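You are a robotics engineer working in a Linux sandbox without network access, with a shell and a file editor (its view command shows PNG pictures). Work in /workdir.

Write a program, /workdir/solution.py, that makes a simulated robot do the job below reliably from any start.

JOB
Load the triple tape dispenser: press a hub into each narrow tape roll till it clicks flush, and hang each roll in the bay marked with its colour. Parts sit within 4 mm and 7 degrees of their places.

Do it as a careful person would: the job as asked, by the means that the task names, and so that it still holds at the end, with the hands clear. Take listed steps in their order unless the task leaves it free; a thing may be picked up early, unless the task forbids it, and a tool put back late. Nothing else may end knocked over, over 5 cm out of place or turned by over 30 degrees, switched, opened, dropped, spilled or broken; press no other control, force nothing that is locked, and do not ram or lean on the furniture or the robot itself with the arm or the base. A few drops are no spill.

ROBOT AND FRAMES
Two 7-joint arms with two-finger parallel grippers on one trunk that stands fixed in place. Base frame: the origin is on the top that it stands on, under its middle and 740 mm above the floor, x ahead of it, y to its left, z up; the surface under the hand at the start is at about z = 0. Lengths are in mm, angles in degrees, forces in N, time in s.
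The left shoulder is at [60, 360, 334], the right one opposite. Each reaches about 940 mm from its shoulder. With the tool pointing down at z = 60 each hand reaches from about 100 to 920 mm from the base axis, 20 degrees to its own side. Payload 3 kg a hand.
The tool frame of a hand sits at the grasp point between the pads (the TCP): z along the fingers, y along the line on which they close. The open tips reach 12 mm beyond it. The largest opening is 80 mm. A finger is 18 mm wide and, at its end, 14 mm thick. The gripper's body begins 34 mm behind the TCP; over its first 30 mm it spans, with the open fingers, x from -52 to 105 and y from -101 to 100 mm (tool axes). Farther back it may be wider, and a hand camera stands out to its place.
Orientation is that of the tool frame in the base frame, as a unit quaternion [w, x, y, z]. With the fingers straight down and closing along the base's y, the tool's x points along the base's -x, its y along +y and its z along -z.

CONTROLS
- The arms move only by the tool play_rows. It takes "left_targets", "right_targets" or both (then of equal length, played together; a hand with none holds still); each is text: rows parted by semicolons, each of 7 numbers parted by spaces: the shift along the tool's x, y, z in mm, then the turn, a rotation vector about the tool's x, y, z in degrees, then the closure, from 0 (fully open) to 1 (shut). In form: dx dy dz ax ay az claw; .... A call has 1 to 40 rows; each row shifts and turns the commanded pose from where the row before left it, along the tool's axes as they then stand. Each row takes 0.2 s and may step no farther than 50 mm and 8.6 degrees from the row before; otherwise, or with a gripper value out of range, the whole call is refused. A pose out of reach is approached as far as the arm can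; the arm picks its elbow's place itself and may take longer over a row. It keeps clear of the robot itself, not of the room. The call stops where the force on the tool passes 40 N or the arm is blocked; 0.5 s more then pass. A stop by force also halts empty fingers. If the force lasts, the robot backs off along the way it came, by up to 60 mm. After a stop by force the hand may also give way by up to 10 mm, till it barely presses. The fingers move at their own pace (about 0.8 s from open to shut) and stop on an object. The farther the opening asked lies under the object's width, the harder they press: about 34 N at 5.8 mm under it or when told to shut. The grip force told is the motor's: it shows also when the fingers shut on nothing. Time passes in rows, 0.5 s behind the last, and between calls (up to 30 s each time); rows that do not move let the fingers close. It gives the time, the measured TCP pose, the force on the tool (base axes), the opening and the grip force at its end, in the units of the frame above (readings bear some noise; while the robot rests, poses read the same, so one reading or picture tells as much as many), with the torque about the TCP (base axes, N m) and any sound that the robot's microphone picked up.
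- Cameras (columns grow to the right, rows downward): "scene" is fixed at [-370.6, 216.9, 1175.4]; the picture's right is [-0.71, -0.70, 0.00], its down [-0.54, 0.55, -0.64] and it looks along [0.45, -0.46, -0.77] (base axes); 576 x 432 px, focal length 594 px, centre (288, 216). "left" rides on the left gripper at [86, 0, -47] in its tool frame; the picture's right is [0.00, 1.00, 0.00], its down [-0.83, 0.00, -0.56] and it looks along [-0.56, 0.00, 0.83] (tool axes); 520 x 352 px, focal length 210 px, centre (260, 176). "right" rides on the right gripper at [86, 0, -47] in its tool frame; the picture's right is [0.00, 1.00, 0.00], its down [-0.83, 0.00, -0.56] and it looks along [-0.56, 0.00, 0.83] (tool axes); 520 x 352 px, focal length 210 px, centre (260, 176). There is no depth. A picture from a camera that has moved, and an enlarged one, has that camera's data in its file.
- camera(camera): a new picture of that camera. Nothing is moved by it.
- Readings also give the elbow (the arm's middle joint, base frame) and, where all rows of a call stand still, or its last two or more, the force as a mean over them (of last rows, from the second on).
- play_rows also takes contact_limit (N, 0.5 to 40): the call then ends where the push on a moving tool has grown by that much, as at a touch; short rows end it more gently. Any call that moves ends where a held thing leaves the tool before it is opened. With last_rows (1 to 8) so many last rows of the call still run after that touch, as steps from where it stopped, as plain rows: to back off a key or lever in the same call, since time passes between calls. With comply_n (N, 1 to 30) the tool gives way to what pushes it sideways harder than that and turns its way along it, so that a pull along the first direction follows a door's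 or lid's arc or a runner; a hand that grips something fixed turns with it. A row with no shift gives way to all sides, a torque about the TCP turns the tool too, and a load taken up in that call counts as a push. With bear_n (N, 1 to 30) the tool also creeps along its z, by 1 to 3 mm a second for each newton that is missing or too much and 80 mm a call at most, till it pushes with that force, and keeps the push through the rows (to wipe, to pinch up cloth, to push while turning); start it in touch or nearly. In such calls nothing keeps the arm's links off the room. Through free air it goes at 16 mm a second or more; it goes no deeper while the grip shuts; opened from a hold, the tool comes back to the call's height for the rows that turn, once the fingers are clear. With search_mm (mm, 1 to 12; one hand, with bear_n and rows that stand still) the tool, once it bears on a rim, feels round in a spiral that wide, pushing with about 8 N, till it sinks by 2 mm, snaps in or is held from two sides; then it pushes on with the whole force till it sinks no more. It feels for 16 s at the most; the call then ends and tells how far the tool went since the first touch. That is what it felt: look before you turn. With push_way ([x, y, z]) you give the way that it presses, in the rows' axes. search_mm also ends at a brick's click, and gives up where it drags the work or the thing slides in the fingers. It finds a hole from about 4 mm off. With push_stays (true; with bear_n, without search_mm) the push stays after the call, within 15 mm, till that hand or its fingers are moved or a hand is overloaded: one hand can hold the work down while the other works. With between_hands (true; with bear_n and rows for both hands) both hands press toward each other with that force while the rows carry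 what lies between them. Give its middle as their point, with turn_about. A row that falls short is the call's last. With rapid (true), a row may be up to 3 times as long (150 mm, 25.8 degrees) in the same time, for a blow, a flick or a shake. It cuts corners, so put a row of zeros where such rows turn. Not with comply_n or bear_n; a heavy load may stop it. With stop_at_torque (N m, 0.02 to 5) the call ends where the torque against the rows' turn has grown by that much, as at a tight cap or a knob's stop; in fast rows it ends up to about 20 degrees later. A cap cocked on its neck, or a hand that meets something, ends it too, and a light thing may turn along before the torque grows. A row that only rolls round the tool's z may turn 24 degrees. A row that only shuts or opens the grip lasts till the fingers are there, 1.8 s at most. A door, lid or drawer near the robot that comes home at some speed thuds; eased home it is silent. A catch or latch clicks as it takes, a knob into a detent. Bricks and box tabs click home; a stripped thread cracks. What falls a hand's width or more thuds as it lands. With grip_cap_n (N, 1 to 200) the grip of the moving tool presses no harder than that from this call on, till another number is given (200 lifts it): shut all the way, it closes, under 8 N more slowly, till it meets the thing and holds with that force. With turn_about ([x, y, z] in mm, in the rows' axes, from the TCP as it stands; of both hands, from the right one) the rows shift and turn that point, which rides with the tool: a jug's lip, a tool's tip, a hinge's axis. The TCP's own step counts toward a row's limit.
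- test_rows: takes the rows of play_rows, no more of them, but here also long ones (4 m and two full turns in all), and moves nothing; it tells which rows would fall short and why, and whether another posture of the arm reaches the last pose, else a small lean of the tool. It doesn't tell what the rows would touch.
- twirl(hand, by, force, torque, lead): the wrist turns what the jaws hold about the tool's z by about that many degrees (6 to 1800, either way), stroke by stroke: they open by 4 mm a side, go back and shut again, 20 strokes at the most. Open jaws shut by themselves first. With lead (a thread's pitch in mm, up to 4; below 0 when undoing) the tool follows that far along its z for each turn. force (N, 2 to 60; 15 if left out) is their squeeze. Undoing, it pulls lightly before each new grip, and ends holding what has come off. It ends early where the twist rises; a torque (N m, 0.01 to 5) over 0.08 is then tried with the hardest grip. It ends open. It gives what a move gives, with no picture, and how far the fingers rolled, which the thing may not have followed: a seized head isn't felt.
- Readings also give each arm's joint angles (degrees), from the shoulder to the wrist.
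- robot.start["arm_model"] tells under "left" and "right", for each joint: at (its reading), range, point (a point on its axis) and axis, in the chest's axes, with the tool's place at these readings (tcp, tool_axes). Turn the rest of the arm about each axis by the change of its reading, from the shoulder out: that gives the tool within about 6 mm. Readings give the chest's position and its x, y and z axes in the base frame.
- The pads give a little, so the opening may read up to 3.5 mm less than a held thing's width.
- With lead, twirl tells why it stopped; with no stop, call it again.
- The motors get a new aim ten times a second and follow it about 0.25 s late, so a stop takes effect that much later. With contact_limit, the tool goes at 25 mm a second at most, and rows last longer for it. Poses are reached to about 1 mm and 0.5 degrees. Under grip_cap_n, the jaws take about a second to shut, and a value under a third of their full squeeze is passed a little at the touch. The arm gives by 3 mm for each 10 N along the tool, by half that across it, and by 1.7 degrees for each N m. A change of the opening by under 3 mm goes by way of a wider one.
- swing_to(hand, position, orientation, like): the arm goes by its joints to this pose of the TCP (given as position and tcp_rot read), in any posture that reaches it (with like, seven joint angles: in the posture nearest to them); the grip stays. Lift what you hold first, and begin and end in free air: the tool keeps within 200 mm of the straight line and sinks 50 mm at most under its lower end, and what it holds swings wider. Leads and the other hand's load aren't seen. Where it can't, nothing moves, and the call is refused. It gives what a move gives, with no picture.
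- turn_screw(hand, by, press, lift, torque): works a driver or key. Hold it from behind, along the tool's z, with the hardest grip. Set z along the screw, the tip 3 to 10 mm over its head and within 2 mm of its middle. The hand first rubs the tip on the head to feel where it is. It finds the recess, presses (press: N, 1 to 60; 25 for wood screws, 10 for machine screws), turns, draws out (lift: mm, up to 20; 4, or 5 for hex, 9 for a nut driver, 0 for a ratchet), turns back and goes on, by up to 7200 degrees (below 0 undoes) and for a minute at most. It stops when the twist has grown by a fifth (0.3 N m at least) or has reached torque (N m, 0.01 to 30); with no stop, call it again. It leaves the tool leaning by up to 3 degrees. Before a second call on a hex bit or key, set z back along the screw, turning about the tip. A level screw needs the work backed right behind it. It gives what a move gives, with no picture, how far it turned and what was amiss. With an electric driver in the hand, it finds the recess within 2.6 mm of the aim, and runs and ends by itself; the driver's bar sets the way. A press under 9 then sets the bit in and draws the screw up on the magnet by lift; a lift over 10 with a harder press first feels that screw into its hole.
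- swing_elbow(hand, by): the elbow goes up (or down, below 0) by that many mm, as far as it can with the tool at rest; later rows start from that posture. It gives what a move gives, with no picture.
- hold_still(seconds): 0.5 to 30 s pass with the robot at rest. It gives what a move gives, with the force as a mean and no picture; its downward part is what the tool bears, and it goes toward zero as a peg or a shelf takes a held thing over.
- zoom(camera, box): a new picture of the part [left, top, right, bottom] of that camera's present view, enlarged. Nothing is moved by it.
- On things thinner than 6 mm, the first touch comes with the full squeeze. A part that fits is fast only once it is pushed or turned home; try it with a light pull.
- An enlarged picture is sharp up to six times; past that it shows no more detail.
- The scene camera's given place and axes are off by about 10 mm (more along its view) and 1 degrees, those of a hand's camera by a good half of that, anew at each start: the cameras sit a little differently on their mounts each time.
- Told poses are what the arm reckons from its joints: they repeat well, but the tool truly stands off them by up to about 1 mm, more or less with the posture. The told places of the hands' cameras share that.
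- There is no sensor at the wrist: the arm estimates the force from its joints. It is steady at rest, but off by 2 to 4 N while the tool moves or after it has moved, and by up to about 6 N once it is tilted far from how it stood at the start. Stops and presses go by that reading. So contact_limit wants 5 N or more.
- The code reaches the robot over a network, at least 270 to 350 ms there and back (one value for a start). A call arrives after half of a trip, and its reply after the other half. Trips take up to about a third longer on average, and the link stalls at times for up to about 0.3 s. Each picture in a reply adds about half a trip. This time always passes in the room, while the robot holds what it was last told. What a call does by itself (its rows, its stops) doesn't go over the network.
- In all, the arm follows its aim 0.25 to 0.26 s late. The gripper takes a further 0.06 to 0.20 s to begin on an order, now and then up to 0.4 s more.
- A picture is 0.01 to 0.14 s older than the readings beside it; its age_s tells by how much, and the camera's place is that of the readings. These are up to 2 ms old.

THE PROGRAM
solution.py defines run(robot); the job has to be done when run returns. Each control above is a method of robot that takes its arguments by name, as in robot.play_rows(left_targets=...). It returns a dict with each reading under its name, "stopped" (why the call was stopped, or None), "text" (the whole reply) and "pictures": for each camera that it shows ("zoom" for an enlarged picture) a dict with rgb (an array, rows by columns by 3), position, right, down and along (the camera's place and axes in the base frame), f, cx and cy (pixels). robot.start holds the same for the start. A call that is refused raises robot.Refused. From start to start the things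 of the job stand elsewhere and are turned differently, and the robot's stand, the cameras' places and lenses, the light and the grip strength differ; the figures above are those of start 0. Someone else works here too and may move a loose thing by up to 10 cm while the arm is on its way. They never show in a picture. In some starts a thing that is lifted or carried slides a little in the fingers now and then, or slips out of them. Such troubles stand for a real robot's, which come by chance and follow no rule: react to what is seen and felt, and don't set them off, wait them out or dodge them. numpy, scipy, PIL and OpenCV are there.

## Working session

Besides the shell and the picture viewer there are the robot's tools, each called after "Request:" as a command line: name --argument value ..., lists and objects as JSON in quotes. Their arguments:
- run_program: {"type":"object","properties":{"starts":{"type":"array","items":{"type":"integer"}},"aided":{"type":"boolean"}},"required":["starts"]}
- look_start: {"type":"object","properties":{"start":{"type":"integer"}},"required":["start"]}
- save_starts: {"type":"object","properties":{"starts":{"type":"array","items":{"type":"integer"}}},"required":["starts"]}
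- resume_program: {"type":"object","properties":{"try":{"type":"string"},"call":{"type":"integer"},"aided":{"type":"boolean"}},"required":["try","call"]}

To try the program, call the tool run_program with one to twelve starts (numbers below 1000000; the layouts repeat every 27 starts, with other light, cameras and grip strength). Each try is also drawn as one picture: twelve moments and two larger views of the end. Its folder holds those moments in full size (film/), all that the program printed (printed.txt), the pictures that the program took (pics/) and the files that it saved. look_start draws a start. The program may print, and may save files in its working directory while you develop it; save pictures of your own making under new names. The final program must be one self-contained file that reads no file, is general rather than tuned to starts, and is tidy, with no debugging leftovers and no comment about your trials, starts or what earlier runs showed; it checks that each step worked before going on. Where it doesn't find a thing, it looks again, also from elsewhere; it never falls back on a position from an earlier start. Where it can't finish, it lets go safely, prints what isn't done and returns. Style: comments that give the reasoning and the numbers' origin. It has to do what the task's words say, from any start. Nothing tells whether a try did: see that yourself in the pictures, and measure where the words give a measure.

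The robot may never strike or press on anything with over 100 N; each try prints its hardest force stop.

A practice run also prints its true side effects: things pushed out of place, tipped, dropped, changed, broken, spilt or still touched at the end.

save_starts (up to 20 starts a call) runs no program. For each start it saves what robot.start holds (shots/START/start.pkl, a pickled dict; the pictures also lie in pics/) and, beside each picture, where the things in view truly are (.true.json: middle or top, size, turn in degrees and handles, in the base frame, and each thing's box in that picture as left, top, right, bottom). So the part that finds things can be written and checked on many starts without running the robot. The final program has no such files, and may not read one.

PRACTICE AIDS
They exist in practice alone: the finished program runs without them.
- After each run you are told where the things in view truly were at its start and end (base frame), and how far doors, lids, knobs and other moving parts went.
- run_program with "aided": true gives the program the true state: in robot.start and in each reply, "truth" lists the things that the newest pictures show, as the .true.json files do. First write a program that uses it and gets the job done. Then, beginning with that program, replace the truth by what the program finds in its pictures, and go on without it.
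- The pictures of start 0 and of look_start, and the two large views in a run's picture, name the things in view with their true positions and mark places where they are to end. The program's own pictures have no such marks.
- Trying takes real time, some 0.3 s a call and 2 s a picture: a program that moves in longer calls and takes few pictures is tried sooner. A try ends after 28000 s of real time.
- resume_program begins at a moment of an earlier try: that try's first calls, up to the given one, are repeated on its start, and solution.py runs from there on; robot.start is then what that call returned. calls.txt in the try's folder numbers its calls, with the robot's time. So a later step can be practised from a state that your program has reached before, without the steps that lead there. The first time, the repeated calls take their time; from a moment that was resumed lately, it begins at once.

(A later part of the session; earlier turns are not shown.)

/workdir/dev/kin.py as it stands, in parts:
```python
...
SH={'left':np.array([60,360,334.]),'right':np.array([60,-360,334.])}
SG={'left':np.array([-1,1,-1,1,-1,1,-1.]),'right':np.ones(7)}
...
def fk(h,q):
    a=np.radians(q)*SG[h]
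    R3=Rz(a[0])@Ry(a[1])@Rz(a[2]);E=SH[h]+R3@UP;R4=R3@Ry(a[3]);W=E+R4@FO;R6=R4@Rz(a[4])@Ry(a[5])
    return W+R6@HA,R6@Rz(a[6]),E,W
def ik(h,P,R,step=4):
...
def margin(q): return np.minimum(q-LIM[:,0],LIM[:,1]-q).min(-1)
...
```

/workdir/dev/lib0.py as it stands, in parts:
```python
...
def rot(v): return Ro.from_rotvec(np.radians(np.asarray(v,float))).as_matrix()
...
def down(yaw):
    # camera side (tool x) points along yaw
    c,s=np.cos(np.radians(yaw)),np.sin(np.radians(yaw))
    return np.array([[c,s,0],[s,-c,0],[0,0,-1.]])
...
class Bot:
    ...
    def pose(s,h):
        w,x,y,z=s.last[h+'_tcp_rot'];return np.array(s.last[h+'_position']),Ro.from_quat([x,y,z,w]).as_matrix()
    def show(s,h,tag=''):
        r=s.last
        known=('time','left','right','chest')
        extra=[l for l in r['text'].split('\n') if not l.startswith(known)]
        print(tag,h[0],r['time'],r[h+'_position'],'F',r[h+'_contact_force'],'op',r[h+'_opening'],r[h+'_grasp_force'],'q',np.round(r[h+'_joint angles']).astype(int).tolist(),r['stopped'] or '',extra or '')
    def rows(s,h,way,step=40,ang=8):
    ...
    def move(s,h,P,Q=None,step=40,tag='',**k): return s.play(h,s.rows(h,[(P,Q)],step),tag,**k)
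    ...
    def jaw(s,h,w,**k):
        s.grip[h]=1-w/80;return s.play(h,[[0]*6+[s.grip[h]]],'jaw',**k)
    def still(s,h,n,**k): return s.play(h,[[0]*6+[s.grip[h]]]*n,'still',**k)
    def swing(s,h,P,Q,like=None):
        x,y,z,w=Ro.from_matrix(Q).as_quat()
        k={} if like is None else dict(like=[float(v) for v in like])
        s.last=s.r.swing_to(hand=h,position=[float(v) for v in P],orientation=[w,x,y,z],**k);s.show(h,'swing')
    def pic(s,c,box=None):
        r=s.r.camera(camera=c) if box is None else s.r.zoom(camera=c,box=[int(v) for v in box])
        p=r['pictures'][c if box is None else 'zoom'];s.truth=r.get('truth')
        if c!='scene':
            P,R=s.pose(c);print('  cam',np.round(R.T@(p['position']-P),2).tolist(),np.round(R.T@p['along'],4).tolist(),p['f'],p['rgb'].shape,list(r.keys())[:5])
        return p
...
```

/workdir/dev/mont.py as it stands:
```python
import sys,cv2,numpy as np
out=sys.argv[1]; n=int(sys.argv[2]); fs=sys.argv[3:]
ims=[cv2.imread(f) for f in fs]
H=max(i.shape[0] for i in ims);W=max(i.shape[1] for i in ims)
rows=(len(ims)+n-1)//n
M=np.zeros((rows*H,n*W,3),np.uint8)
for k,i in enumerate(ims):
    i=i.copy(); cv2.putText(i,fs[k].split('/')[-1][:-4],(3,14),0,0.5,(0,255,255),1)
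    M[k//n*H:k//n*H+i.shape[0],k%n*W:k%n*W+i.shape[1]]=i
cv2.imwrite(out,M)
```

Request:
run_program --starts '[0,3,5,21]' --aided true

```text
start 0: the program ran to its end; ended at 40 s after 30 calls; force stops 0; side effects: none; picture: runs/007_start0/film.png
truly, at the start (base frame, mm): triple tape dispenser middle [322.0, -369.0, 46.0], turned -93.0 degrees; narrow red tape roll middle [341.0, -743.0, 24.0], turned -157.0 degrees; narrow green tape roll middle [108.0, -695.0, 21.0], turned 140.0 degrees; narrow yellow tape roll middle [132.0, -533.0, 20.0], turned 171.0 degrees; tape hub middle [454.0, -171.0, 21.0], turned -79.0 degrees; tape hub middle [129.0, -137.0, 21.0], turned 93.0 degrees; tape hub middle [253.0, -214.0, 24.0], turned 90.0 degrees; tape loading leaflet middle [614.0, -370.0, 133.0], turned -90.0 degrees; steel roller middle [300.0, 13.0, 23.0], turned 90.0 degrees; steel roller middle [300.0, 75.0, 23.0], turned 90.0 degrees; hub board middle [300.0, -160.0, 6.0], turned -90.0 degrees; roller board middle [300.0, 75.0, 7.0], turned -90.0 degrees; rubber roller middle [300.0, 137.0, 23.0], turned 90.0 degrees; thumb nut middle [450.0, 245.0, 8.0], turned 90.0 degrees; tape roll board middle [264.0, -643.0, 6.0], turned -104.0 degrees
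truly, at the end (base frame, mm): triple tape dispenser middle [322.0, -369.0, 46.0], turned -93.0 degrees; narrow green tape roll middle [108.0, -695.0, 21.0], turned 140.0 degrees; tape hub middle [454.0, -171.0, 21.0], turned -79.0 degrees; tape hub middle [129.0, -137.0, 21.0], turned 93.0 degrees; tape hub middle [253.0, -214.0, 24.0], turned 90.0 degrees; steel roller middle [300.0, 13.0, 23.0], turned 90.0 degrees; steel roller middle [300.0, 75.0, 23.0], turned 90.0 degrees; roller board middle [300.0, 75.0, 7.0], turned -90.0 degrees; hub board middle [300.0, -160.0, 6.0], turned -90.0 degrees; rubber roller middle [300.0, 137.0, 23.0], turned 90.0 degrees; thumb nut middle [450.0, 245.0, 8.0], turned 90.0 degrees; steel roller middle [300.0, 618.0, 23.0], turned 90.0 degrees; rubber roller middle [300.0, 680.0, 23.0], turned 90.0 degrees; roller board middle [300.0, 680.0, 7.0], turned -90.0 degrees; steel roller middle [300.0, 742.0, 23.0], turned 90.0 degrees
5 (352, 520, 3) ['stopped', 'text', 'taken', 'truth', 'pictures']
3 {'stopped': None, 'text': 'right hand would fall short: row 2, 3 (row 2: the arm would meet the other arm; short by 29.0 mm and 5.0 degrees; no clear posture reaches the last pose from here)', 'right hand would fall short': 'row 2, 3 (row 2: the arm would meet the other arm; short by 29.0 mm and 5.0 degrees; no clear posture reaches the last pose from here)', 'pictures': {}}
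3 {'stopped': None, 'text': 'right hand would fall short: row 2, 3 (row 2: the arm would meet the other arm; short by 27.0 mm and 5.0 degrees; no clear posture reaches the last pose from here; it does with the tool turned by [21.0, 21.0, 0.0] degrees about the base axes)', 'right hand would fall short': 'row 2, 3 (row 2: the arm would meet the other arm; short by 27.0 mm and 5.0 degrees; no clear posture reaches the last pose from here; it does with the tool turned by [21.0, 21.0, 0.0] degrees about the base axes)', 'pictures': {}}
2 {'stopped': None, 'text': "right hand would fall short: row 1, 2 (row 1: the arm would meet the robot's body; short by 42.0 mm and 8.0 degrees; another posture of the arm reaches the last pose)", 'right hand would fall short': "row 1, 2 (row 1: the arm would meet the robot's body; short by 42.0 mm and 8.0 degrees; another posture of the arm reaches the last pose)", 'pictures': {}}
3 {'stopped': None, 'text': 'every row is in reach', 'every row is in reach': '', 'pictures': {}}
4 {'stopped': None, 'text': "right hand would fall short: row 4 (row 4: the arm would meet the robot's body; short by 89.0 mm and 0.0 degrees; another posture of the arm reaches the last pose)", 'right hand would fall short': "row 4 (row 4: the arm would meet the robot's body; short by 89.0 mm and 0.0 degrees; another posture of the arm reaches the last pose)", 'pictures': {}}
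4 {'stopped': None, 'text': "right hand would fall short: row 2, 3, 4 (row 2: the arm would meet the robot's body; short by 59.0 mm and 26.0 degrees; no clear posture reaches the last pose from here; it does with the tool turned by [-21.0, 21.0, 0.0] degrees about the base axes)", 'right hand would fall short': "row 2, 3, 4 (row 2: the arm would meet the robot's body; short by 59.0 mm and 26.0 degrees; no clear posture reaches the last pose from here; it does with the tool turned by [-21.0, 21.0, 0.0] degrees about the base axes)", 'pictures': {}}
4 {'stopped': None, 'text': 'every row is in reach', 'every row is in reach': '', 'pictures': {}}

start 3: the program ran to its end; ended at 39 s after 30 calls; force stops 2, the hardest at 40 N; side effects: none; picture: runs/007_start3/film.png
truly, at the start (base frame, mm): triple tape dispenser middle [197.0, 30.0, 46.0], turned 96.0 degrees; narrow red tape roll middle [357.0, -179.0, 24.0], turned -110.0 degrees; narrow green tape roll middle [289.0, -386.0, 22.0], turned -101.0 degrees; narrow yellow tape roll middle [144.0, -208.0, 20.0], turned 151.0 degrees; tape hub middle [151.0, 250.0, 21.0], turned 176.0 degrees; tape hub middle [351.0, 267.0, 24.0], turned 87.0 degrees; tape hub middle [255.0, 217.0, 24.0], turned 87.0 degrees; tape loading leaflet middle [563.0, 107.0, 133.0], turned -90.0 degrees; hub board middle [304.0, 269.0, 6.0], turned -93.0 degrees; steel roller middle [300.0, 413.0, 23.0], turned 90.0 degrees; steel roller middle [300.0, 475.0, 23.0], turned 90.0 degrees; roller board middle [300.0, 475.0, 7.0], turned -90.0 degrees
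truly, at the end (base frame, mm): triple tape dispenser middle [197.0, 30.0, 46.0], turned 96.0 degrees; narrow red tape roll middle [357.0, -179.0, 24.0], turned -110.0 degrees; narrow green tape roll middle [289.0, -386.0, 22.0], turned -101.0 degrees; narrow yellow tape roll middle [144.0, -208.0, 20.0], turned 151.0 degrees; tape hub middle [151.0, 250.0, 21.0], turned 176.0 degrees; tape hub middle [351.0, 267.0, 24.0], turned 87.0 degrees; tape hub middle [255.0, 217.0, 24.0], turned 87.0 degrees; tape roll board middle [294.0, -245.0, 6.0], turned -87.0 degrees; tape loading leaflet middle [563.0, 107.0, 133.0], turned -90.0 degrees; hub board middle [304.0, 269.0, 6.0], turned -93.0 degrees; rubber roller middle [300.0, 537.0, 23.0], turned 90.0 degrees; steel roller middle [300.0, 475.0, 23.0], turned 90.0 degrees; roller board middle [300.0, 475.0, 7.0], turned -90.0 degrees; thumb nut middle [450.0, 645.0, 8.0], turned 90.0 degrees; steel roller middle [300.0, 413.0, 23.0], turned 90.0 degrees; thumb nut middle [450.0, 720.0, 8.0], turned 90.0 degrees
['stopped', 'text', 'taken', 'truth', 'pictures']
 r 36.1 [288.8, -32.1, 190.6] F [-2.2, 0.6, -0.3] op 79.9 0.1 q [24, -13, 33, 155, 12, 36, -99]  ['stops so far: 2, the hardest at 40 N']
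  cam [86.92, -0.95, -47.75] [-0.5626, -0.0007, 0.8267] 210.5 (352, 520, 3) ['stopped', 'text', 'taken', 'truth', 'pictures']
3 {'stopped': None, 'text': 'right hand would fall short: row 2, 3 (row 2: the arm would meet the other arm; short by 61.0 mm and 10.0 degrees; no clear posture reaches the last pose from here)', 'right hand would fall short': 'row 2, 3 (row 2: the arm would meet the other arm; short by 61.0 mm and 10.0 degrees; no clear posture reaches the last pose from here)', 'pictures': {}}
3 {'stopped': None, 'text': 'right hand would fall short: row 2, 3 (row 2: the arm would meet the other arm; short by 42.0 mm and 7.0 degrees; no clear posture reaches the last pose from here; it does with the tool turned by [21.0, 21.0, 0.0] degrees about the base axes)', 'right hand would fall short': 'row 2, 3 (row 2: the arm would meet the other arm; short by 42.0 mm and 7.0 degrees; no clear posture reaches the last pose from here; it does with the tool turned by [21.0, 21.0, 0.0] degrees about the base axes)', 'pictures': {}}
2 {'stopped': None, 'text': 'right hand would fall short: row 1, 2 (row 1: joint 2, 4 at its end (1 is at the shoulder); short by 16.0 mm and 3.0 degrees; another posture of the arm reaches the last pose)', 'right hand would fall short': 'row 1, 2 (row 1: joint 2, 4 at its end (1 is at the shoulder); short by 16.0 mm and 3.0 degrees; another posture of the arm reaches the last pose)', 'pictures': {}}
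3 {'stopped': None, 'text': 'every row is in reach', 'every row is in reach': '', 'pictures': {}}
4 {'stopped': None, 'text': 'every row is in reach', 'every row is in reach': '', 'pictures': {}}
4 {'stopped': None, 'text': 'right hand would fall short: row 2, 3, 4 (row 2: joint 2, 4 at its end (1 is at the shoulder); short by 26.0 mm and 11.0 degrees; no clear posture reaches the last pose from here; it does with the tool turned by [0.0, 15.0, 0.0] degrees about the base axes)', 'right hand would fall short': 'row 2, 3, 4 (row 2: joint 2, 4 at its end (1 is at the shoulder); short by 26.0 mm and 11.0 degrees; no clear posture reaches the last pose from here; it does with the tool turned by [0.0, 15.0, 0.0] degrees about the base axes)', 'pictures': {}}
4 {'stopped': None, 'text': 'every row is in reach', 'every row is in reach': '', 'pictures': {}}

start 5: the program ran to its end; ended at 43 s after 30 calls; force stops 2, the hardest at 40 N; side effects: none; picture: runs/007_start5/film.png
truly, at the start (base frame, mm): triple tape dispenser middle [355.0, 28.0, 46.0], turned -96.0 degrees; narrow red tape roll middle [426.0, -323.0, 24.0], turned 5.0 degrees; narrow green tape roll middle [250.0, -377.0, 20.0], turned 43.0 degrees; narrow yellow tape roll middle [268.0, -149.0, 24.0], turned -178.0 degrees; tape hub middle [257.0, 323.0, 24.0], turned 76.0 degrees; tape hub middle [335.0, 248.0, 24.0], turned 76.0 degrees; tape hub middle [231.0, 219.0, 24.0], turned 76.0 degrees; tape loading leaflet middle [598.0, -29.0, 133.0], turned -88.0 degrees; hub board middle [289.0, 259.0, 6.0], turned -104.0 degrees; steel roller middle [300.0, 413.0, 23.0], turned 90.0 degrees; steel roller middle [300.0, 475.0, 23.0], turned 90.0 degrees; tape roll board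 middle [318.0, -227.0, 6.0], turned -98.0 degrees; roller board middle [300.0, 475.0, 7.0], turned -90.0 degrees
truly, at the end (base frame, mm): triple tape dispenser middle [355.0, 28.0, 46.0], turned -96.0 degrees; narrow red tape roll middle [426.0, -323.0, 24.0], turned 5.0 degrees; narrow yellow tape roll middle [268.0, -149.0, 24.0], turned -178.0 degrees; tape hub middle [257.0, 323.0, 24.0], turned 76.0 degrees; tape hub middle [335.0, 248.0, 24.0], turned 76.0 degrees; tape hub middle [231.0, 219.0, 24.0], turned 76.0 degrees; tape roll board middle [318.0, -227.0, 6.0], turned -98.0 degrees; tape loading leaflet middle [598.0, -29.0, 133.0], turned -88.0 degrees; hub board middle [289.0, 259.0, 6.0], turned -104.0 degrees; rubber roller middle [300.0, 537.0, 23.0], turned 90.0 degrees; steel roller middle [300.0, 475.0, 23.0], turned 90.0 degrees; roller board middle [300.0, 475.0, 7.0], turned -90.0 degrees; thumb nut middle [450.0, 645.0, 8.0], turned 90.0 degrees; steel roller middle [300.0, 413.0, 23.0], turned 90.0 degrees
3) ['stopped', 'text', 'taken', 'truth', 'pictures']
 r 39.5 [290.0, -33.4, 189.5] F [0.9, 0.6, -0.3] op 80.0 0.2 q [31, -12, 25, 155, 8, 36, -96]  ['stops so far: 2, the hardest at 40 N']
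  cam [86.21, -0.09, -47.93] [-0.5607, 0.0015, 0.8281] 210.5 (352, 520, 3) ['stopped', 'text', 'taken', 'truth', 'pictures']
3 {'stopped': None, 'text': 'right hand would fall short: row 2, 3 (row 2: the arm would meet the other arm; short by 62.0 mm and 10.0 degrees; no clear posture reaches the last pose from here)', 'right hand would fall short': 'row 2, 3 (row 2: the arm would meet the other arm; short by 62.0 mm and 10.0 degrees; no clear posture reaches the last pose from here)', 'pictures': {}}
3 {'stopped': None, 'text': 'right hand would fall short: row 2, 3 (row 2: the arm would meet the other arm; short by 42.0 mm and 7.0 degrees; no clear posture reaches the last pose from here; it does with the tool turned by [21.0, 21.0, 0.0] degrees about the base axes)', 'right hand would fall short': 'row 2, 3 (row 2: the arm would meet the other arm; short by 42.0 mm and 7.0 degrees; no clear posture reaches the last pose from here; it does with the tool turned by [21.0, 21.0, 0.0] degrees about the base axes)', 'pictures': {}}
2 {'stopped': None, 'text': 'right hand would fall short: row 1, 2 (row 1: joint 2, 4 at its end (1 is at the shoulder); short by 18.0 mm and 3.0 degrees; another posture of the arm reaches the last pose)', 'right hand would fall short': 'row 1, 2 (row 1: joint 2, 4 at its end (1 is at the shoulder); short by 18.0 mm and 3.0 degrees; another posture of the arm reaches the last pose)', 'pictures': {}}
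3 {'stopped': None, 'text': 'every row is in reach', 'every row is in reach': '', 'pictures': {}}
4 {'stopped': None, 'text': 'every row is in reach', 'every row is in reach': '', 'pictures': {}}
4 {'stopped': None, 'text': 'right hand would fall short: row 2, 3, 4 (row 2: joint 2, 4 at its end (1 is at the shoulder); short by 26.0 mm and 11.0 degrees; no clear posture reaches the last pose from here; it does with the tool turned by [0.0, 15.0, 0.0] degrees about the base axes)', 'right hand would fall short': 'row 2, 3, 4 (row 2: joint 2, 4 at its end (1 is at the shoulder); short by 26.0 mm and 11.0 degrees; no clear posture reaches the last pose from here; it does with the tool turned by [0.0, 15.0, 0.0] degrees about the base axes)', 'pictures': {}}
4 {'stopped': None, 'text': 'every row is in reach', 'every row is in reach': '', 'pictures': {}}

start 21: the program ran to its end; ended at 44 s after 30 calls; force stops 0; side effects: none; picture: runs/007_start21/film.png
truly, at the start (base frame, mm): triple tape dispenser middle [312.0, -431.0, 46.0], turned 88.0 degrees; narrow red tape roll middle [331.0, -795.0, 24.0], turned -17.0 degrees; narrow green tape roll middle [149.0, -759.0, 24.0], turned -13.0 degrees; narrow yellow tape roll middle [114.0, -565.0, 19.0], turned 168.0 degrees; tape hub middle [145.0, -130.0, 21.0], turned -109.0 degrees; tape hub middle [368.0, -228.0, 24.0], turned 77.0 degrees; tape hub middle [264.0, -259.0, 24.0], turned 77.0 degrees; tape roll board middle [252.0, -687.0, 6.0], turned -105.0 degrees; hub board middle [322.0, -217.0, 6.0], turned -103.0 degrees; steel roller middle [250.0, -37.0, 23.0], turned 90.0 degrees; steel roller middle [250.0, 25.0, 23.0], turned 90.0 degrees; thumb nut middle [400.0, 195.0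, 8.0], turned 90.0 degrees
truly, at the end (base frame, mm): triple tape dispenser middle [312.0, -431.0, 46.0], turned 88.0 degrees; narrow green tape roll middle [149.0, -759.0, 24.0], turned -13.0 degrees; narrow yellow tape roll middle [114.0, -565.0, 19.0], turned 168.0 degrees; tape hub middle [145.0, -130.0, 21.0], turned -109.0 degrees; tape hub middle [368.0, -228.0, 24.0], turned 77.0 degrees; tape hub middle [264.0, -259.0, 24.0], turned 77.0 degrees; steel roller middle [250.0, -37.0, 23.0], turned 90.0 degrees; steel roller middle [250.0, 25.0, 23.0], turned 90.0 degrees; roller board middle [250.0, 25.0, 7.0], turned -90.0 degrees; rubber roller middle [250.0, 87.0, 23.0], turned 90.0 degrees; hub board middle [322.0, -217.0, 6.0], turned -103.0 degrees; thumb nut middle [400.0, 195.0, 8.0], turned 90.0 degrees; thumb nut middle [400.0, 270.0, 8.0], turned 90.0 degrees; steel roller middle [250.0, 568.0, 23.0], turned 90.0 degrees; rubber roller middle [250.0, 630.0, 23.0], turned 90.0 degrees; steel roller middle [250.0, 692.0, 23.0], turned 90.0 degrees
0.5 (352, 520, 3) ['stopped', 'text', 'taken', 'truth', 'pictures']
3 {'stopped': None, 'text': 'right hand would fall short: row 2, 3 (row 2: the arm would meet the other arm; short by 39.0 mm and 6.0 degrees; no clear posture reaches the last pose from here)', 'right hand would fall short': 'row 2, 3 (row 2: the arm would meet the other arm; short by 39.0 mm and 6.0 degrees; no clear posture reaches the last pose from here)', 'pictures': {}}
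3 {'stopped': None, 'text': 'right hand would fall short: row 2, 3 (row 2: the arm would meet the other arm; short by 30.0 mm and 5.0 degrees; no clear posture reaches the last pose from here; it does with the tool turned by [21.0, 21.0, 0.0] degrees about the base axes)', 'right hand would fall short': 'row 2, 3 (row 2: the arm would meet the other arm; short by 30.0 mm and 5.0 degrees; no clear posture reaches the last pose from here; it does with the tool turned by [21.0, 21.0, 0.0] degrees about the base axes)', 'pictures': {}}
2 {'stopped': None, 'text': "right hand would fall short: row 1, 2 (row 1: the arm would meet the robot's body; short by 42.0 mm and 8.0 degrees; another posture of the arm reaches the last pose)", 'right hand would fall short': "row 1, 2 (row 1: the arm would meet the robot's body; short by 42.0 mm and 8.0 degrees; another posture of the arm reaches the last pose)", 'pictures': {}}
3 {'stopped': None, 'text': 'every row is in reach', 'every row is in reach': '', 'pictures': {}}
4 {'stopped': None, 'text': "right hand would fall short: row 4 (row 4: the arm would meet the robot's body; short by 100.0 mm and 0.0 degrees; another posture of the arm reaches the last pose)", 'right hand would fall short': "row 4 (row 4: the arm would meet the robot's body; short by 100.0 mm and 0.0 degrees; another posture of the arm reaches the last pose)", 'pictures': {}}
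4 {'stopped': None, 'text': "right hand would fall short: row 2, 3, 4 (row 2: the arm would meet the robot's body; short by 57.0 mm and 25.0 degrees; no clear posture reaches the last pose from here; it does with the tool turned by [0.0, 15.0, 0.0] degrees about the base axes)", 'right hand would fall short': "row 2, 3, 4 (row 2: the arm would meet the robot's body; short by 57.0 mm and 25.0 degrees; no clear posture reaches the last pose from here; it does with the tool turned by [0.0, 15.0, 0.0] degrees about the base axes)", 'pictures': {}}
4 {'stopped': None, 'text': 'every row is in reach', 'every row is in reach': '', 'pictures': {}}
```

```bash
cd /workdir; for s in 5 0; do grep -v -e 'cam \[' -e "^. {" runs/007_start$s/printed.txt | cut -c1-300; done;  python3 dev/mont.py dev/a.png 3 $(ls runs/007_start0/pics/*.png | grep -v 000_ | head -9)
```

```text
 l 1.0 [472.7, 238.3, 339.9] F [-1.2, -0.5, 1.2] op 80.0 0.1 q [6, -21, 10, 139, 4, 61, 13]  
 r 2.1 [552.7, -89.7, 345.1] F [0.9, 0.6, 0.3] op 80.0 0.0 q [23, 2, 6, 114, 0, 64, 29]  
 l 5.2 [329.7, 581.1, 399.8] F [-1.0, -1.2, 1.1] op 80.0 0.0 q [-17, -41, -18, 144, -12, 75, -8]  
 r 8.6 [473.6, -492.4, 314.9] F [0.7, -0.5, 1.1] op 80.0 0.2 q [-1, -6, -18, 126, 1, 81, 8] stopped in row 13 (right hand): the force on the tool passed its limit at 40 N (the readings are from after the stop); the commanded pose is now the measured one ['stops so far: 1, the hardest at 40 N', 'stop
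 r 11.4 [434.6, -293.3, 301.7] F [1.8, -0.1, 0.3] op 80.0 0.0 q [13, -8, -3, 130, 0, 88, 0]  ['stops so far: 1, the hardest at 40 N']
 r 14.6 [337.2, -29.7, 300.5] F [1.4, 0.1, 0.4] op 80.0 0.1 q [32, 1, 18, 120, 0, 89, 0]  ['stops so far: 1, the hardest at 40 N']
 r 18.0 [285.8, 196.2, 299.8] F [0.6, -0.5, -0.2] op 80.0 0.0 q [45, 20, 30, 98, -20, 78, -32]  ['stops so far: 1, the hardest at 40 N']
 r 21.9 [399.0, -20.8, 298.9] F [0.2, 1.2, 0.3] op 80.0 0.1 q [26, -10, 18, 135, 4, 55, -138]  ['stops so far: 1, the hardest at 40 N']
 r 26.0 [458.9, -324.8, 281.2] F [-1.1, 2.8, 0.5] op 80.0 0.1 q [12, -22, -7, 150, -4, 52, -177]  ['stops so far: 1, the hardest at 40 N']
 r 29.0 [429.0, -501.6, 280.2] F [2.5, 3.2, 1.1] op 80.0 0.1 q [-2, -24, -18, 150, -9, 53, -172] stopped in row 8 (right hand): the force on the tool passed its limit at 40 N (the readings are from after the stop); the commanded pose is now the measured one ['stops so far: 2, the hardest at 40 N', '
 r 32.9 [370.1, -472.5, 190.6] F [0.8, 0.1, -0.1] op 80.0 0.0 q [-17, -24, -4, 168, -2, 36, -88]  ['stops so far: 2, the hardest at 40 N']
 r 35.7 [369.1, -246.9, 189.7] F [0.4, -1.2, -0.9] op 80.0 0.1 q [11, -24, 10, 167, 8, 37, -96]  ['stops so far: 2, the hardest at 40 N']
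 r 39.5 [290.0, -33.4, 189.5] F [0.9, 0.6, -0.3] op 80.0 0.2 q [31, -12, 25, 155, 8, 36, -96]  ['stops so far: 2, the hardest at 40 N']
 l 1.1 [563.9, -57.6, 339.6] F [1.6, -0.7, -0.2] op 80.1 0.1 q [35, 19, 5, 92, -2, 69, 41]  
 r 2.1 [68.7, -779.6, 376.9] F [-1.0, 0.7, 1.4] op 80.1 0.2 q [-88, -24, -1, 137, 0, 67, -88]  
 l 6.5 [329.6, 580.2, 399.5] F [1.6, -1.8, 0.3] op 80.1 0.0 q [2, -46, -32, 143, -22, 79, 2]  
 r 9.5 [351.1, -604.5, 300.3] F [-0.4, -1.5, 1.2] op 80.1 0.1 q [-76, -10, 35, 130, 4, 88, -4]  
 r 12.8 [433.4, -293.0, 300.4] F [1.4, -1.7, -0.3] op 80.1 0.0 q [-53, -17, 60, 130, 10, 89, -11]  
 r 15.6 [336.0, -31.8, 302.9] F [0.5, -1.8, -0.6] op 80.1 0.1 q [-42, -14, 88, 120, 10, 90, -10]  
 r 18.9 [286.1, 196.5, 300.4] F [1.1, -1.8, -0.4] op 80.1 0.1 q [-61, -28, 123, 99, 12, 76, -54]  
 r 22.1 [398.4, -21.2, 298.7] F [-0.2, -1.1, 0.0] op 80.1 0.1 q [-65, 25, 114, 134, -26, 59, -116]  
 r 25.4 [456.7, -325.7, 282.3] F [1.0, -1.5, 1.2] op 80.1 0.0 q [-106, 52, 117, 146, -48, 72, -142]  
 r 28.4 [406.1, -559.5, 279.4] F [0.5, -0.8, 1.3] op 80.1 0.0 q [-136, 60, 114, 145, -54, 78, -138]  
 r 32.1 [370.2, -472.4, 189.7] F [0.1, -1.4, 1.1] op 80.1 0.1 q [-146, 43, 117, 164, -51, 52, -54]  
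 r 34.6 [369.5, -246.8, 190.4] F [0.7, -1.7, 0.7] op 80.1 0.1 q [-113, 37, 125, 165, -42, 47, -60]  
 r 37.4 [289.9, -31.9, 191.7] F [-0.6, -1.6, 0.8] op 80.1 0.0 q [-72, 19, 124, 154, -24, 40, -72]  
```

View /workdir/runs/007_start5/film.png

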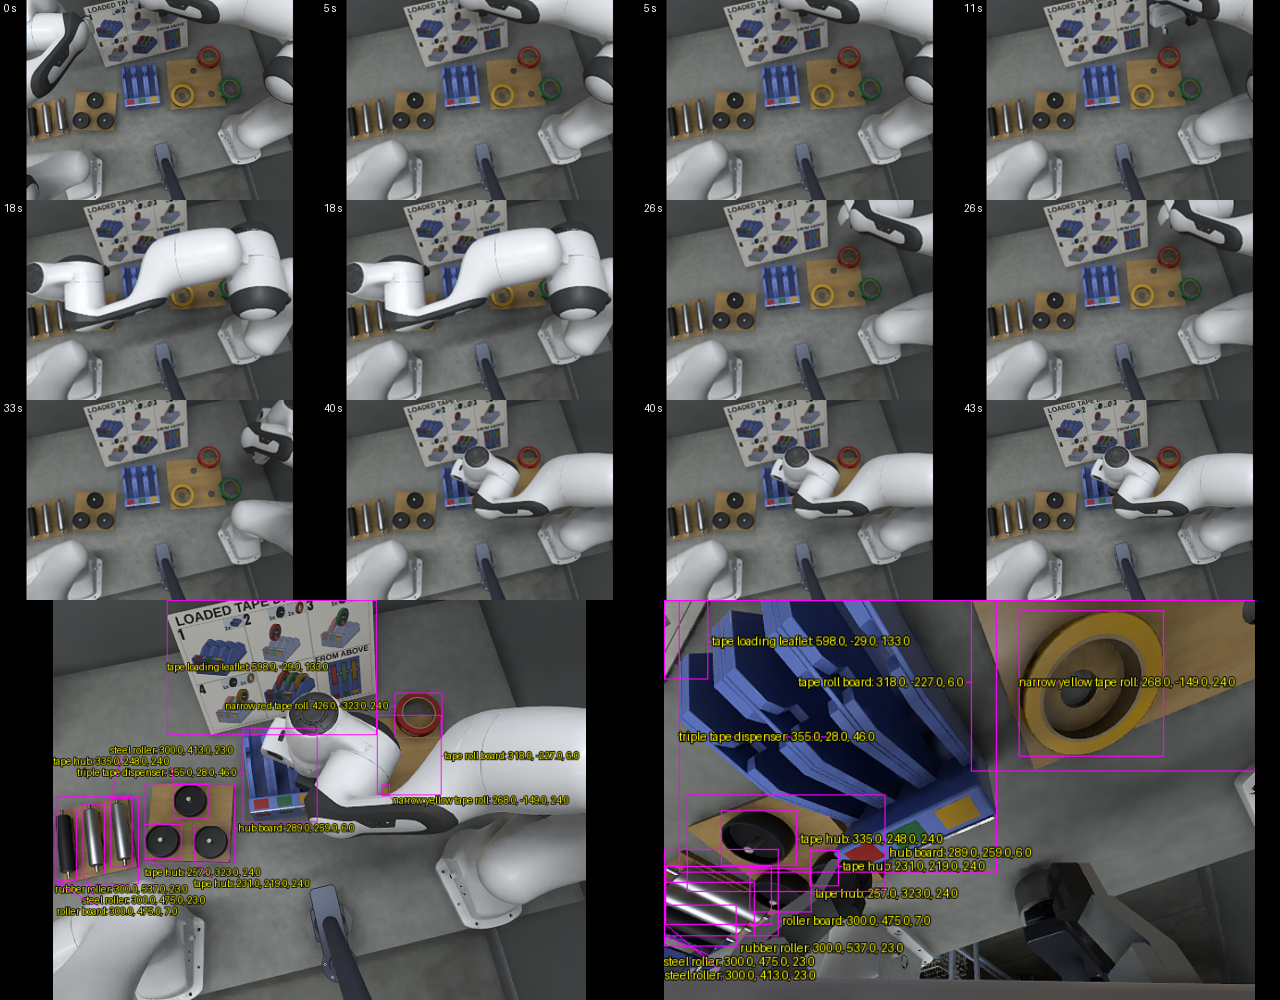

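View /workdir/dev/a.png

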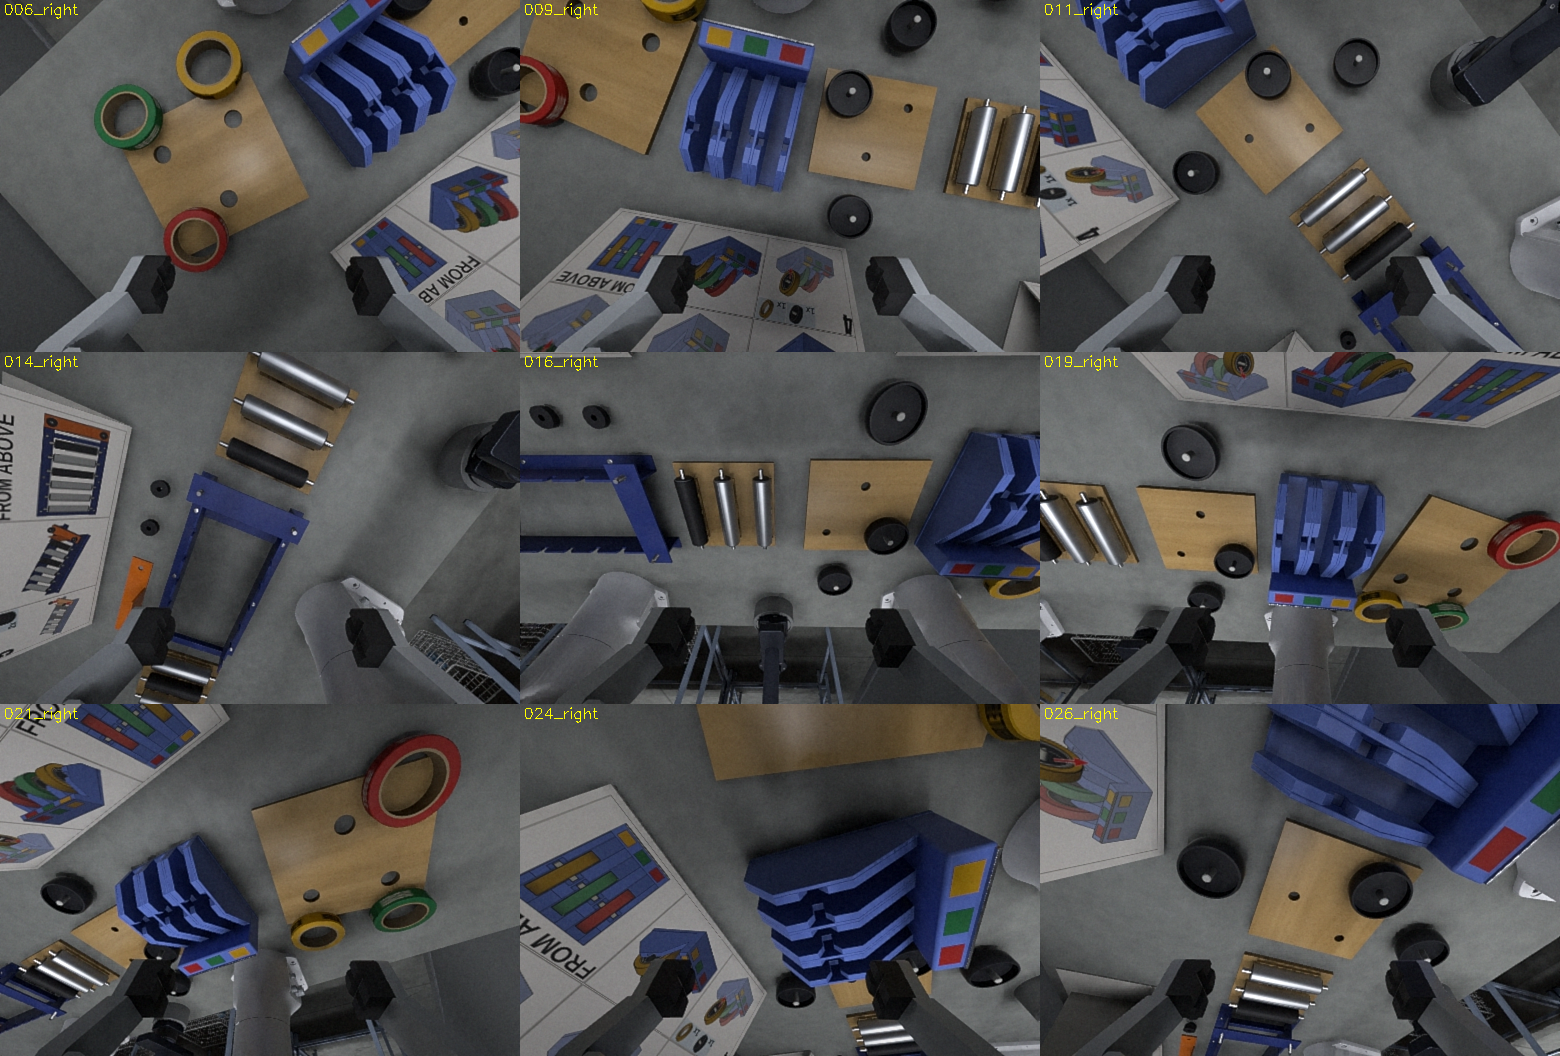

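```bash
cd /workdir; cat > dev/geo.py <<'E'
import pickle,numpy as np,cv2,json,sys
exec(open('dev/lib0.py').read())
def proj(p,X):
    d=np.asarray(X)-p['position'];z=d@p['along']
    return np.stack([p['cx']+p['f']*(d@p['right'])/z,p['cy']+p['f']*(d@p['down'])/z],-1)-0.5
def load(f):
    p={k:np.array(v) for k,v in json.load(open(f+'.json')).items()};p['rgb']=cv2.imread(f+'.png')[:,:,::-1];return p
def ortho(p,O,ex,ey,xr,yr,s):
    X,Y=np.meshgrid(np.arange(*xr,s),np.arange(*yr,s))
    uv=proj(p,np.array(O)+X[...,None]*ex+Y[...,None]*ey).astype(np.float32)
    im=cv2.remap(np.ascontiguousarray(p['rgb'][:,:,::-1]),uv[...,0],uv[...,1],cv2.INTER_CUBIC)
    g=10 if s<0.6 else 100
    for x in range(int(np.ceil(xr[0]/g))*g,xr[1],g):
        u=int((x-xr[0])/s);cv2.line(im,(u,0),(u,8),(0,255,255));cv2.putText(im,str(x),(u-10,20),0,0.35,(0,255,255))
        for y in range(int(np.ceil(yr[0]/g))*g,yr[1],g):
            v=int((y-yr[0])/s);cv2.circle(im,(u,v),1,(0,255,255),-1);cv2.putText(im,str(y),(0,v+4),0,0.35,(0,255,255))
    return im
if __name__=='__main__':
    p=load('runs/004_start5/pics/002_zoom');R=rot([0,0,-96])
    a=ortho(p,[355,28,92],R[:,0],R[:,1],(-110,110),(-125,125),0.25)
    p=load('runs/004_start5/pics/000_scene');p=load('shots/3/pics/000_scene')
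    b=ortho(p,[0,0,0],np.array([1,0,0]),np.array([0,1,0]),(-200,900),(-800,700),1.5)
    cv2.imwrite('dev/a.png',np.hstack([a,b]))
E
python3 dev/geo.py
```

```text
(no output)
```

View /workdir/dev/a.png

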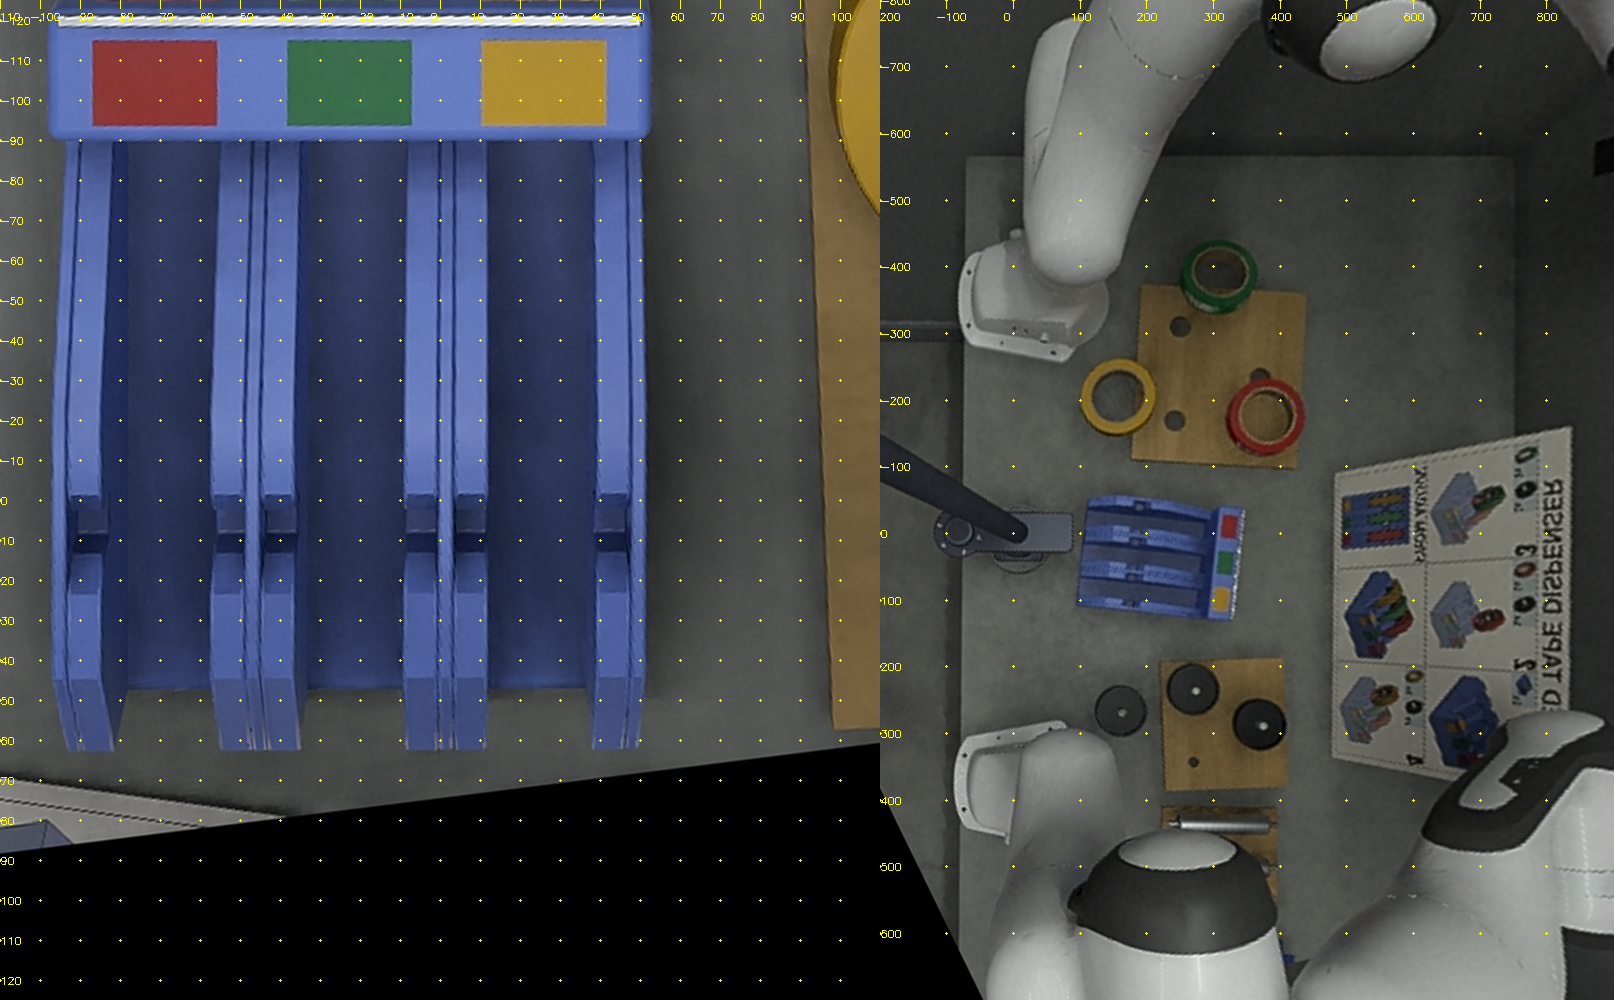

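```bash
cd /workdir; cat >> dev/kin.py <<'E'
def canon(h,P,R):
    Q=ik(h,P,R,1);c=[]
    for q in Q:
        _,_,E,W=fk(h,q);w=W-SH[h];az=np.degrees(np.arctan2(w[1],w[0]))*SG[h][0]
        c.append(abs(q[2])+abs(q[0]-az)+0.5*abs(q[4])+5*max(0,5-margin(q)))
    return Q[np.argmin(c)] if len(Q) else None
def sw(b,h,P,R):
    q=canon(h,P,R);print('   want',None if q is None else np.round(q).astype(int).tolist())
    t=time.time()
    try:b.swing(h,P,R,q);return True
    except b.r.Refused as e:print('REFUSED',e);return False
def test(b,h,way):
    rows=b.rows(h,way,step=30,ang=8)
    print('TEST',len(rows),b.r.test_rows(**{h+'_targets':';'.join(' '.join('%.3f'%v for v in r) for r in rows)})['text'])
E
sed -i "s/print('  cam',/0 and print('  cam',/; s/r\['stopped'\] or '',extra or ''/[e[:110] for e in extra] or ''/" dev/lib0.py
cat dev/lib0.py dev/kin.py > solution.py; cat >> solution.py <<'E'
def T(b):
    b.pic('scene');print('    T',[(t['centre'],t['yaw'],t['tilt']) for t in b.truth if 'yellow' in t['name'] or (t['name']=='tape hub' and t['centre'][1]<200) or 'disp' in t['name']])
def run(robot):
    b=Bot(robot);h='right';l='left'
    sw(b,l,[300,600,420],down(225))
    for P,yaws in (([151,250,41],(-50,-20,-80)),([201,313,41],(-20,-50,10))):
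        for y in yaws:
          for pit in (0,-15):
            R=down(y)@rot([0,pit,0]);print(P,y,pit)
            if sw(b,h,np.array(P)-100*R[:,2],R): test(b,h,[(P,R)])
    b.jaw(h,28)
    sw(b,h,[231,219,150],down(-100)@rot([0,15,0]))
    b.move(h,[231,219,70]);b.move(h,[231,219,42]);b.jaw(h,0)
    b.move(h,[231,219,180])
    sw(b,h,[278,-139,180],down(-135)@rot([0,15,0]))
    for d in (7,5.5,4.5,3.5,2.5,1.5,0):
        b.move(h,[268+d,-149,76]);r=b.move(h,[268+d,-149,38],contact_limit=8,tag='d=%g'%d);T(b)
        if r[h+'_position'][2]<50:break
    b.still(h,6,bear_n=20);T(b)
    b.move(h,[278,-139,180]);T(b)
E
```

```text
(no output)
```

Request:
run_program --starts '[5]' --aided true

```text
start 5: the program ran to its end; ended at 34 s after 29 calls; force stops 1, the hardest at 40 N; side effects: none; picture: runs/008_start5/film.png
truly, at the start (base frame, mm): triple tape dispenser middle [355.0, 28.0, 46.0], turned -96.0 degrees; narrow red tape roll middle [426.0, -323.0, 24.0], turned 5.0 degrees; narrow green tape roll middle [250.0, -377.0, 20.0], turned 43.0 degrees; narrow yellow tape roll middle [268.0, -149.0, 24.0], turned -178.0 degrees; tape hub middle [257.0, 323.0, 24.0], turned 76.0 degrees; tape hub middle [335.0, 248.0, 24.0], turned 76.0 degrees; tape hub middle [231.0, 219.0, 24.0], turned 76.0 degrees; tape loading leaflet middle [598.0, -29.0, 133.0], turned -88.0 degrees; hub board middle [289.0, 259.0, 6.0], turned -104.0 degrees; steel roller middle [300.0, 413.0, 23.0], turned 90.0 degrees; steel roller middle [300.0, 475.0, 23.0], turned 90.0 degrees; tape roll board middle [318.0, -227.0, 6.0], turned -98.0 degrees; roller board middle [300.0, 475.0, 7.0], turned -90.0 degrees
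truly, at the end (base frame, mm): triple tape dispenser middle [355.0, 28.0, 46.0], turned -95.0 degrees; narrow red tape roll middle [426.0, -323.0, 24.0], turned 5.0 degrees; narrow green tape roll middle [250.0, -377.0, 20.0], turned 43.0 degrees; narrow yellow tape roll middle [268.0, -149.0, 24.0], turned -178.0 degrees; tape hub middle [257.0, 323.0, 24.0], turned 76.0 degrees; tape hub middle [335.0, 248.0, 24.0], turned 76.0 degrees; tape hub middle [231.0, 219.0, 24.0], turned 76.0 degrees; tape roll board middle [318.0, -227.0, 6.0], turned -98.0 degrees; tape loading leaflet middle [598.0, -29.0, 133.0], turned -88.0 degrees; rubber roller middle [300.0, 537.0, 23.0], turned 90.0 degrees; steel roller middle [300.0, 475.0, 23.0], turned 90.0 degrees; hub board middle [289.0, 259.0, 6.0], turned -104.0 degrees; roller board middle [300.0, 475.0, 7.0], turned -90.0 degrees; thumb nut middle [450.0, 645.0, 8.0], turned 90.0 degrees; steel roller middle [300.0, 413.0, 23.0], turned 90.0 degrees
all short: row 4 (row 4: the arm would meet the robot's body; short by 16.0 mm and 0.0 degrees; no clear posture reaches the last pose from here; it does with the tool turned by [-2.0, 14.0, 4.0] degrees about the base axes)
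[201, 313, 41] -20 0
   want [78, 37, 0, 94, 0, 49, -82]
REFUSED it found no way there; nothing moved
[201, 313, 41] -20 -15
   want [73, 37, 1, 95, 20, 49, -100]
REFUSED it found no way there; nothing moved
[201, 313, 41] -50 0
   want [78, 37, 0, 94, 0, 49, -52]
REFUSED it found no way there; nothing moved
[201, 313, 41] -50 -15
   want [75, 32, 0, 106, 22, 36, -72]
REFUSED it found no way there; nothing moved
[201, 313, 41] 10 0
   want [78, 37, 0, 94, 0, 49, -112]
REFUSED it found no way there; nothing moved
[201, 313, 41] 10 -15
   want [73, 43, 0, 83, 15, 62, -125]
REFUSED it found no way there; nothing moved
jaw r 14.8 [155.5, 224.4, 137.4] F [1.5, 1.0, 0.5] op 27.6 0.1 q [80, 20, 2, 128, 14, 18, -32] 
   want [74, 30, 0, 101, -2, 63, -5]
REFUSED it found no way there; nothing moved
 r 16.7 [230.8, 218.9, 70.2] F [0.5, 0.9, 1.3] op 27.6 0.1 q [68, 31, 6, 124, 17, 13, -44] 
 r 18.1 [231.5, 224.5, 59.7] F [-0.3, 0.7, 0.9] op 27.6 0.0 q [71, 33, 3, 121, 15, 14, -41] ['stops so far: 1, the hardest at 40 N', 'stopped in row 1 (right hand): the force on the tool passed its limit at 40 N (the readings are from after the']
jaw r 19.7 [230.8, 224.8, 59.7] F [0.3, 1.4, 0.4] op 0.0 26.2 q [71, 33, 4, 122, 16, 14, -42] ['stops so far: 1, the hardest at 40 N']
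 r 21.4 [230.4, 218.2, 179.6] F [-0.3, 2.2, 0.9] op 0.0 25.3 q [71, 17, 2, 125, 12, 26, -37] ['stops so far: 1, the hardest at 40 N']
   want [45, -18, 1, 161, 0, 52, 0]
swing r 23.7 [278.2, -139.4, 180.5] F [1.4, 1.3, -0.6] op 0.0 25.9 q [44, -18, 1, 161, 1, 52, 0] ['stops so far: 1, the hardest at 40 N']
 r 25.4 [274.3, -148.9, 75.4] F [-1.1, 1.3, 1.2] op 0.0 26.1 q [43, 2, 2, 164, 0, 30, 0] ['stops so far: 1, the hardest at 40 N']
d=7 r 27.9 [275.0, -148.9, 37.9] F [1.3, 1.1, 1.3] op 0.0 25.6 q [43, 10, 2, 162, -2, 23, 1] ['stops so far: 1, the hardest at 40 N']
    T [([355.0, 28.0, 46.0], -95.0, 0)]
still r 30.6 [272.7, -151.2, 25.8] F [-2.0, 1.1, 21.0] op 0.0 25.1 q [43, 13, 1, 162, -2, 19, 2] ['stops so far: 1, the hardest at 40 N']
    T [([355.0, 28.0, 46.0], -95.0, 0)]
 r 32.8 [278.3, -140.3, 173.8] F [-0.2, 0.0, -2.1] op 0.0 25.8 q [42, -17, 3, 161, 1, 50, 0] ['stops so far: 1, the hardest at 40 N']
    T [([355.0, 28.0, 46.0], -95.0, 0), ([268.0, -149.0, 24.0], -178.0, 0)]
```

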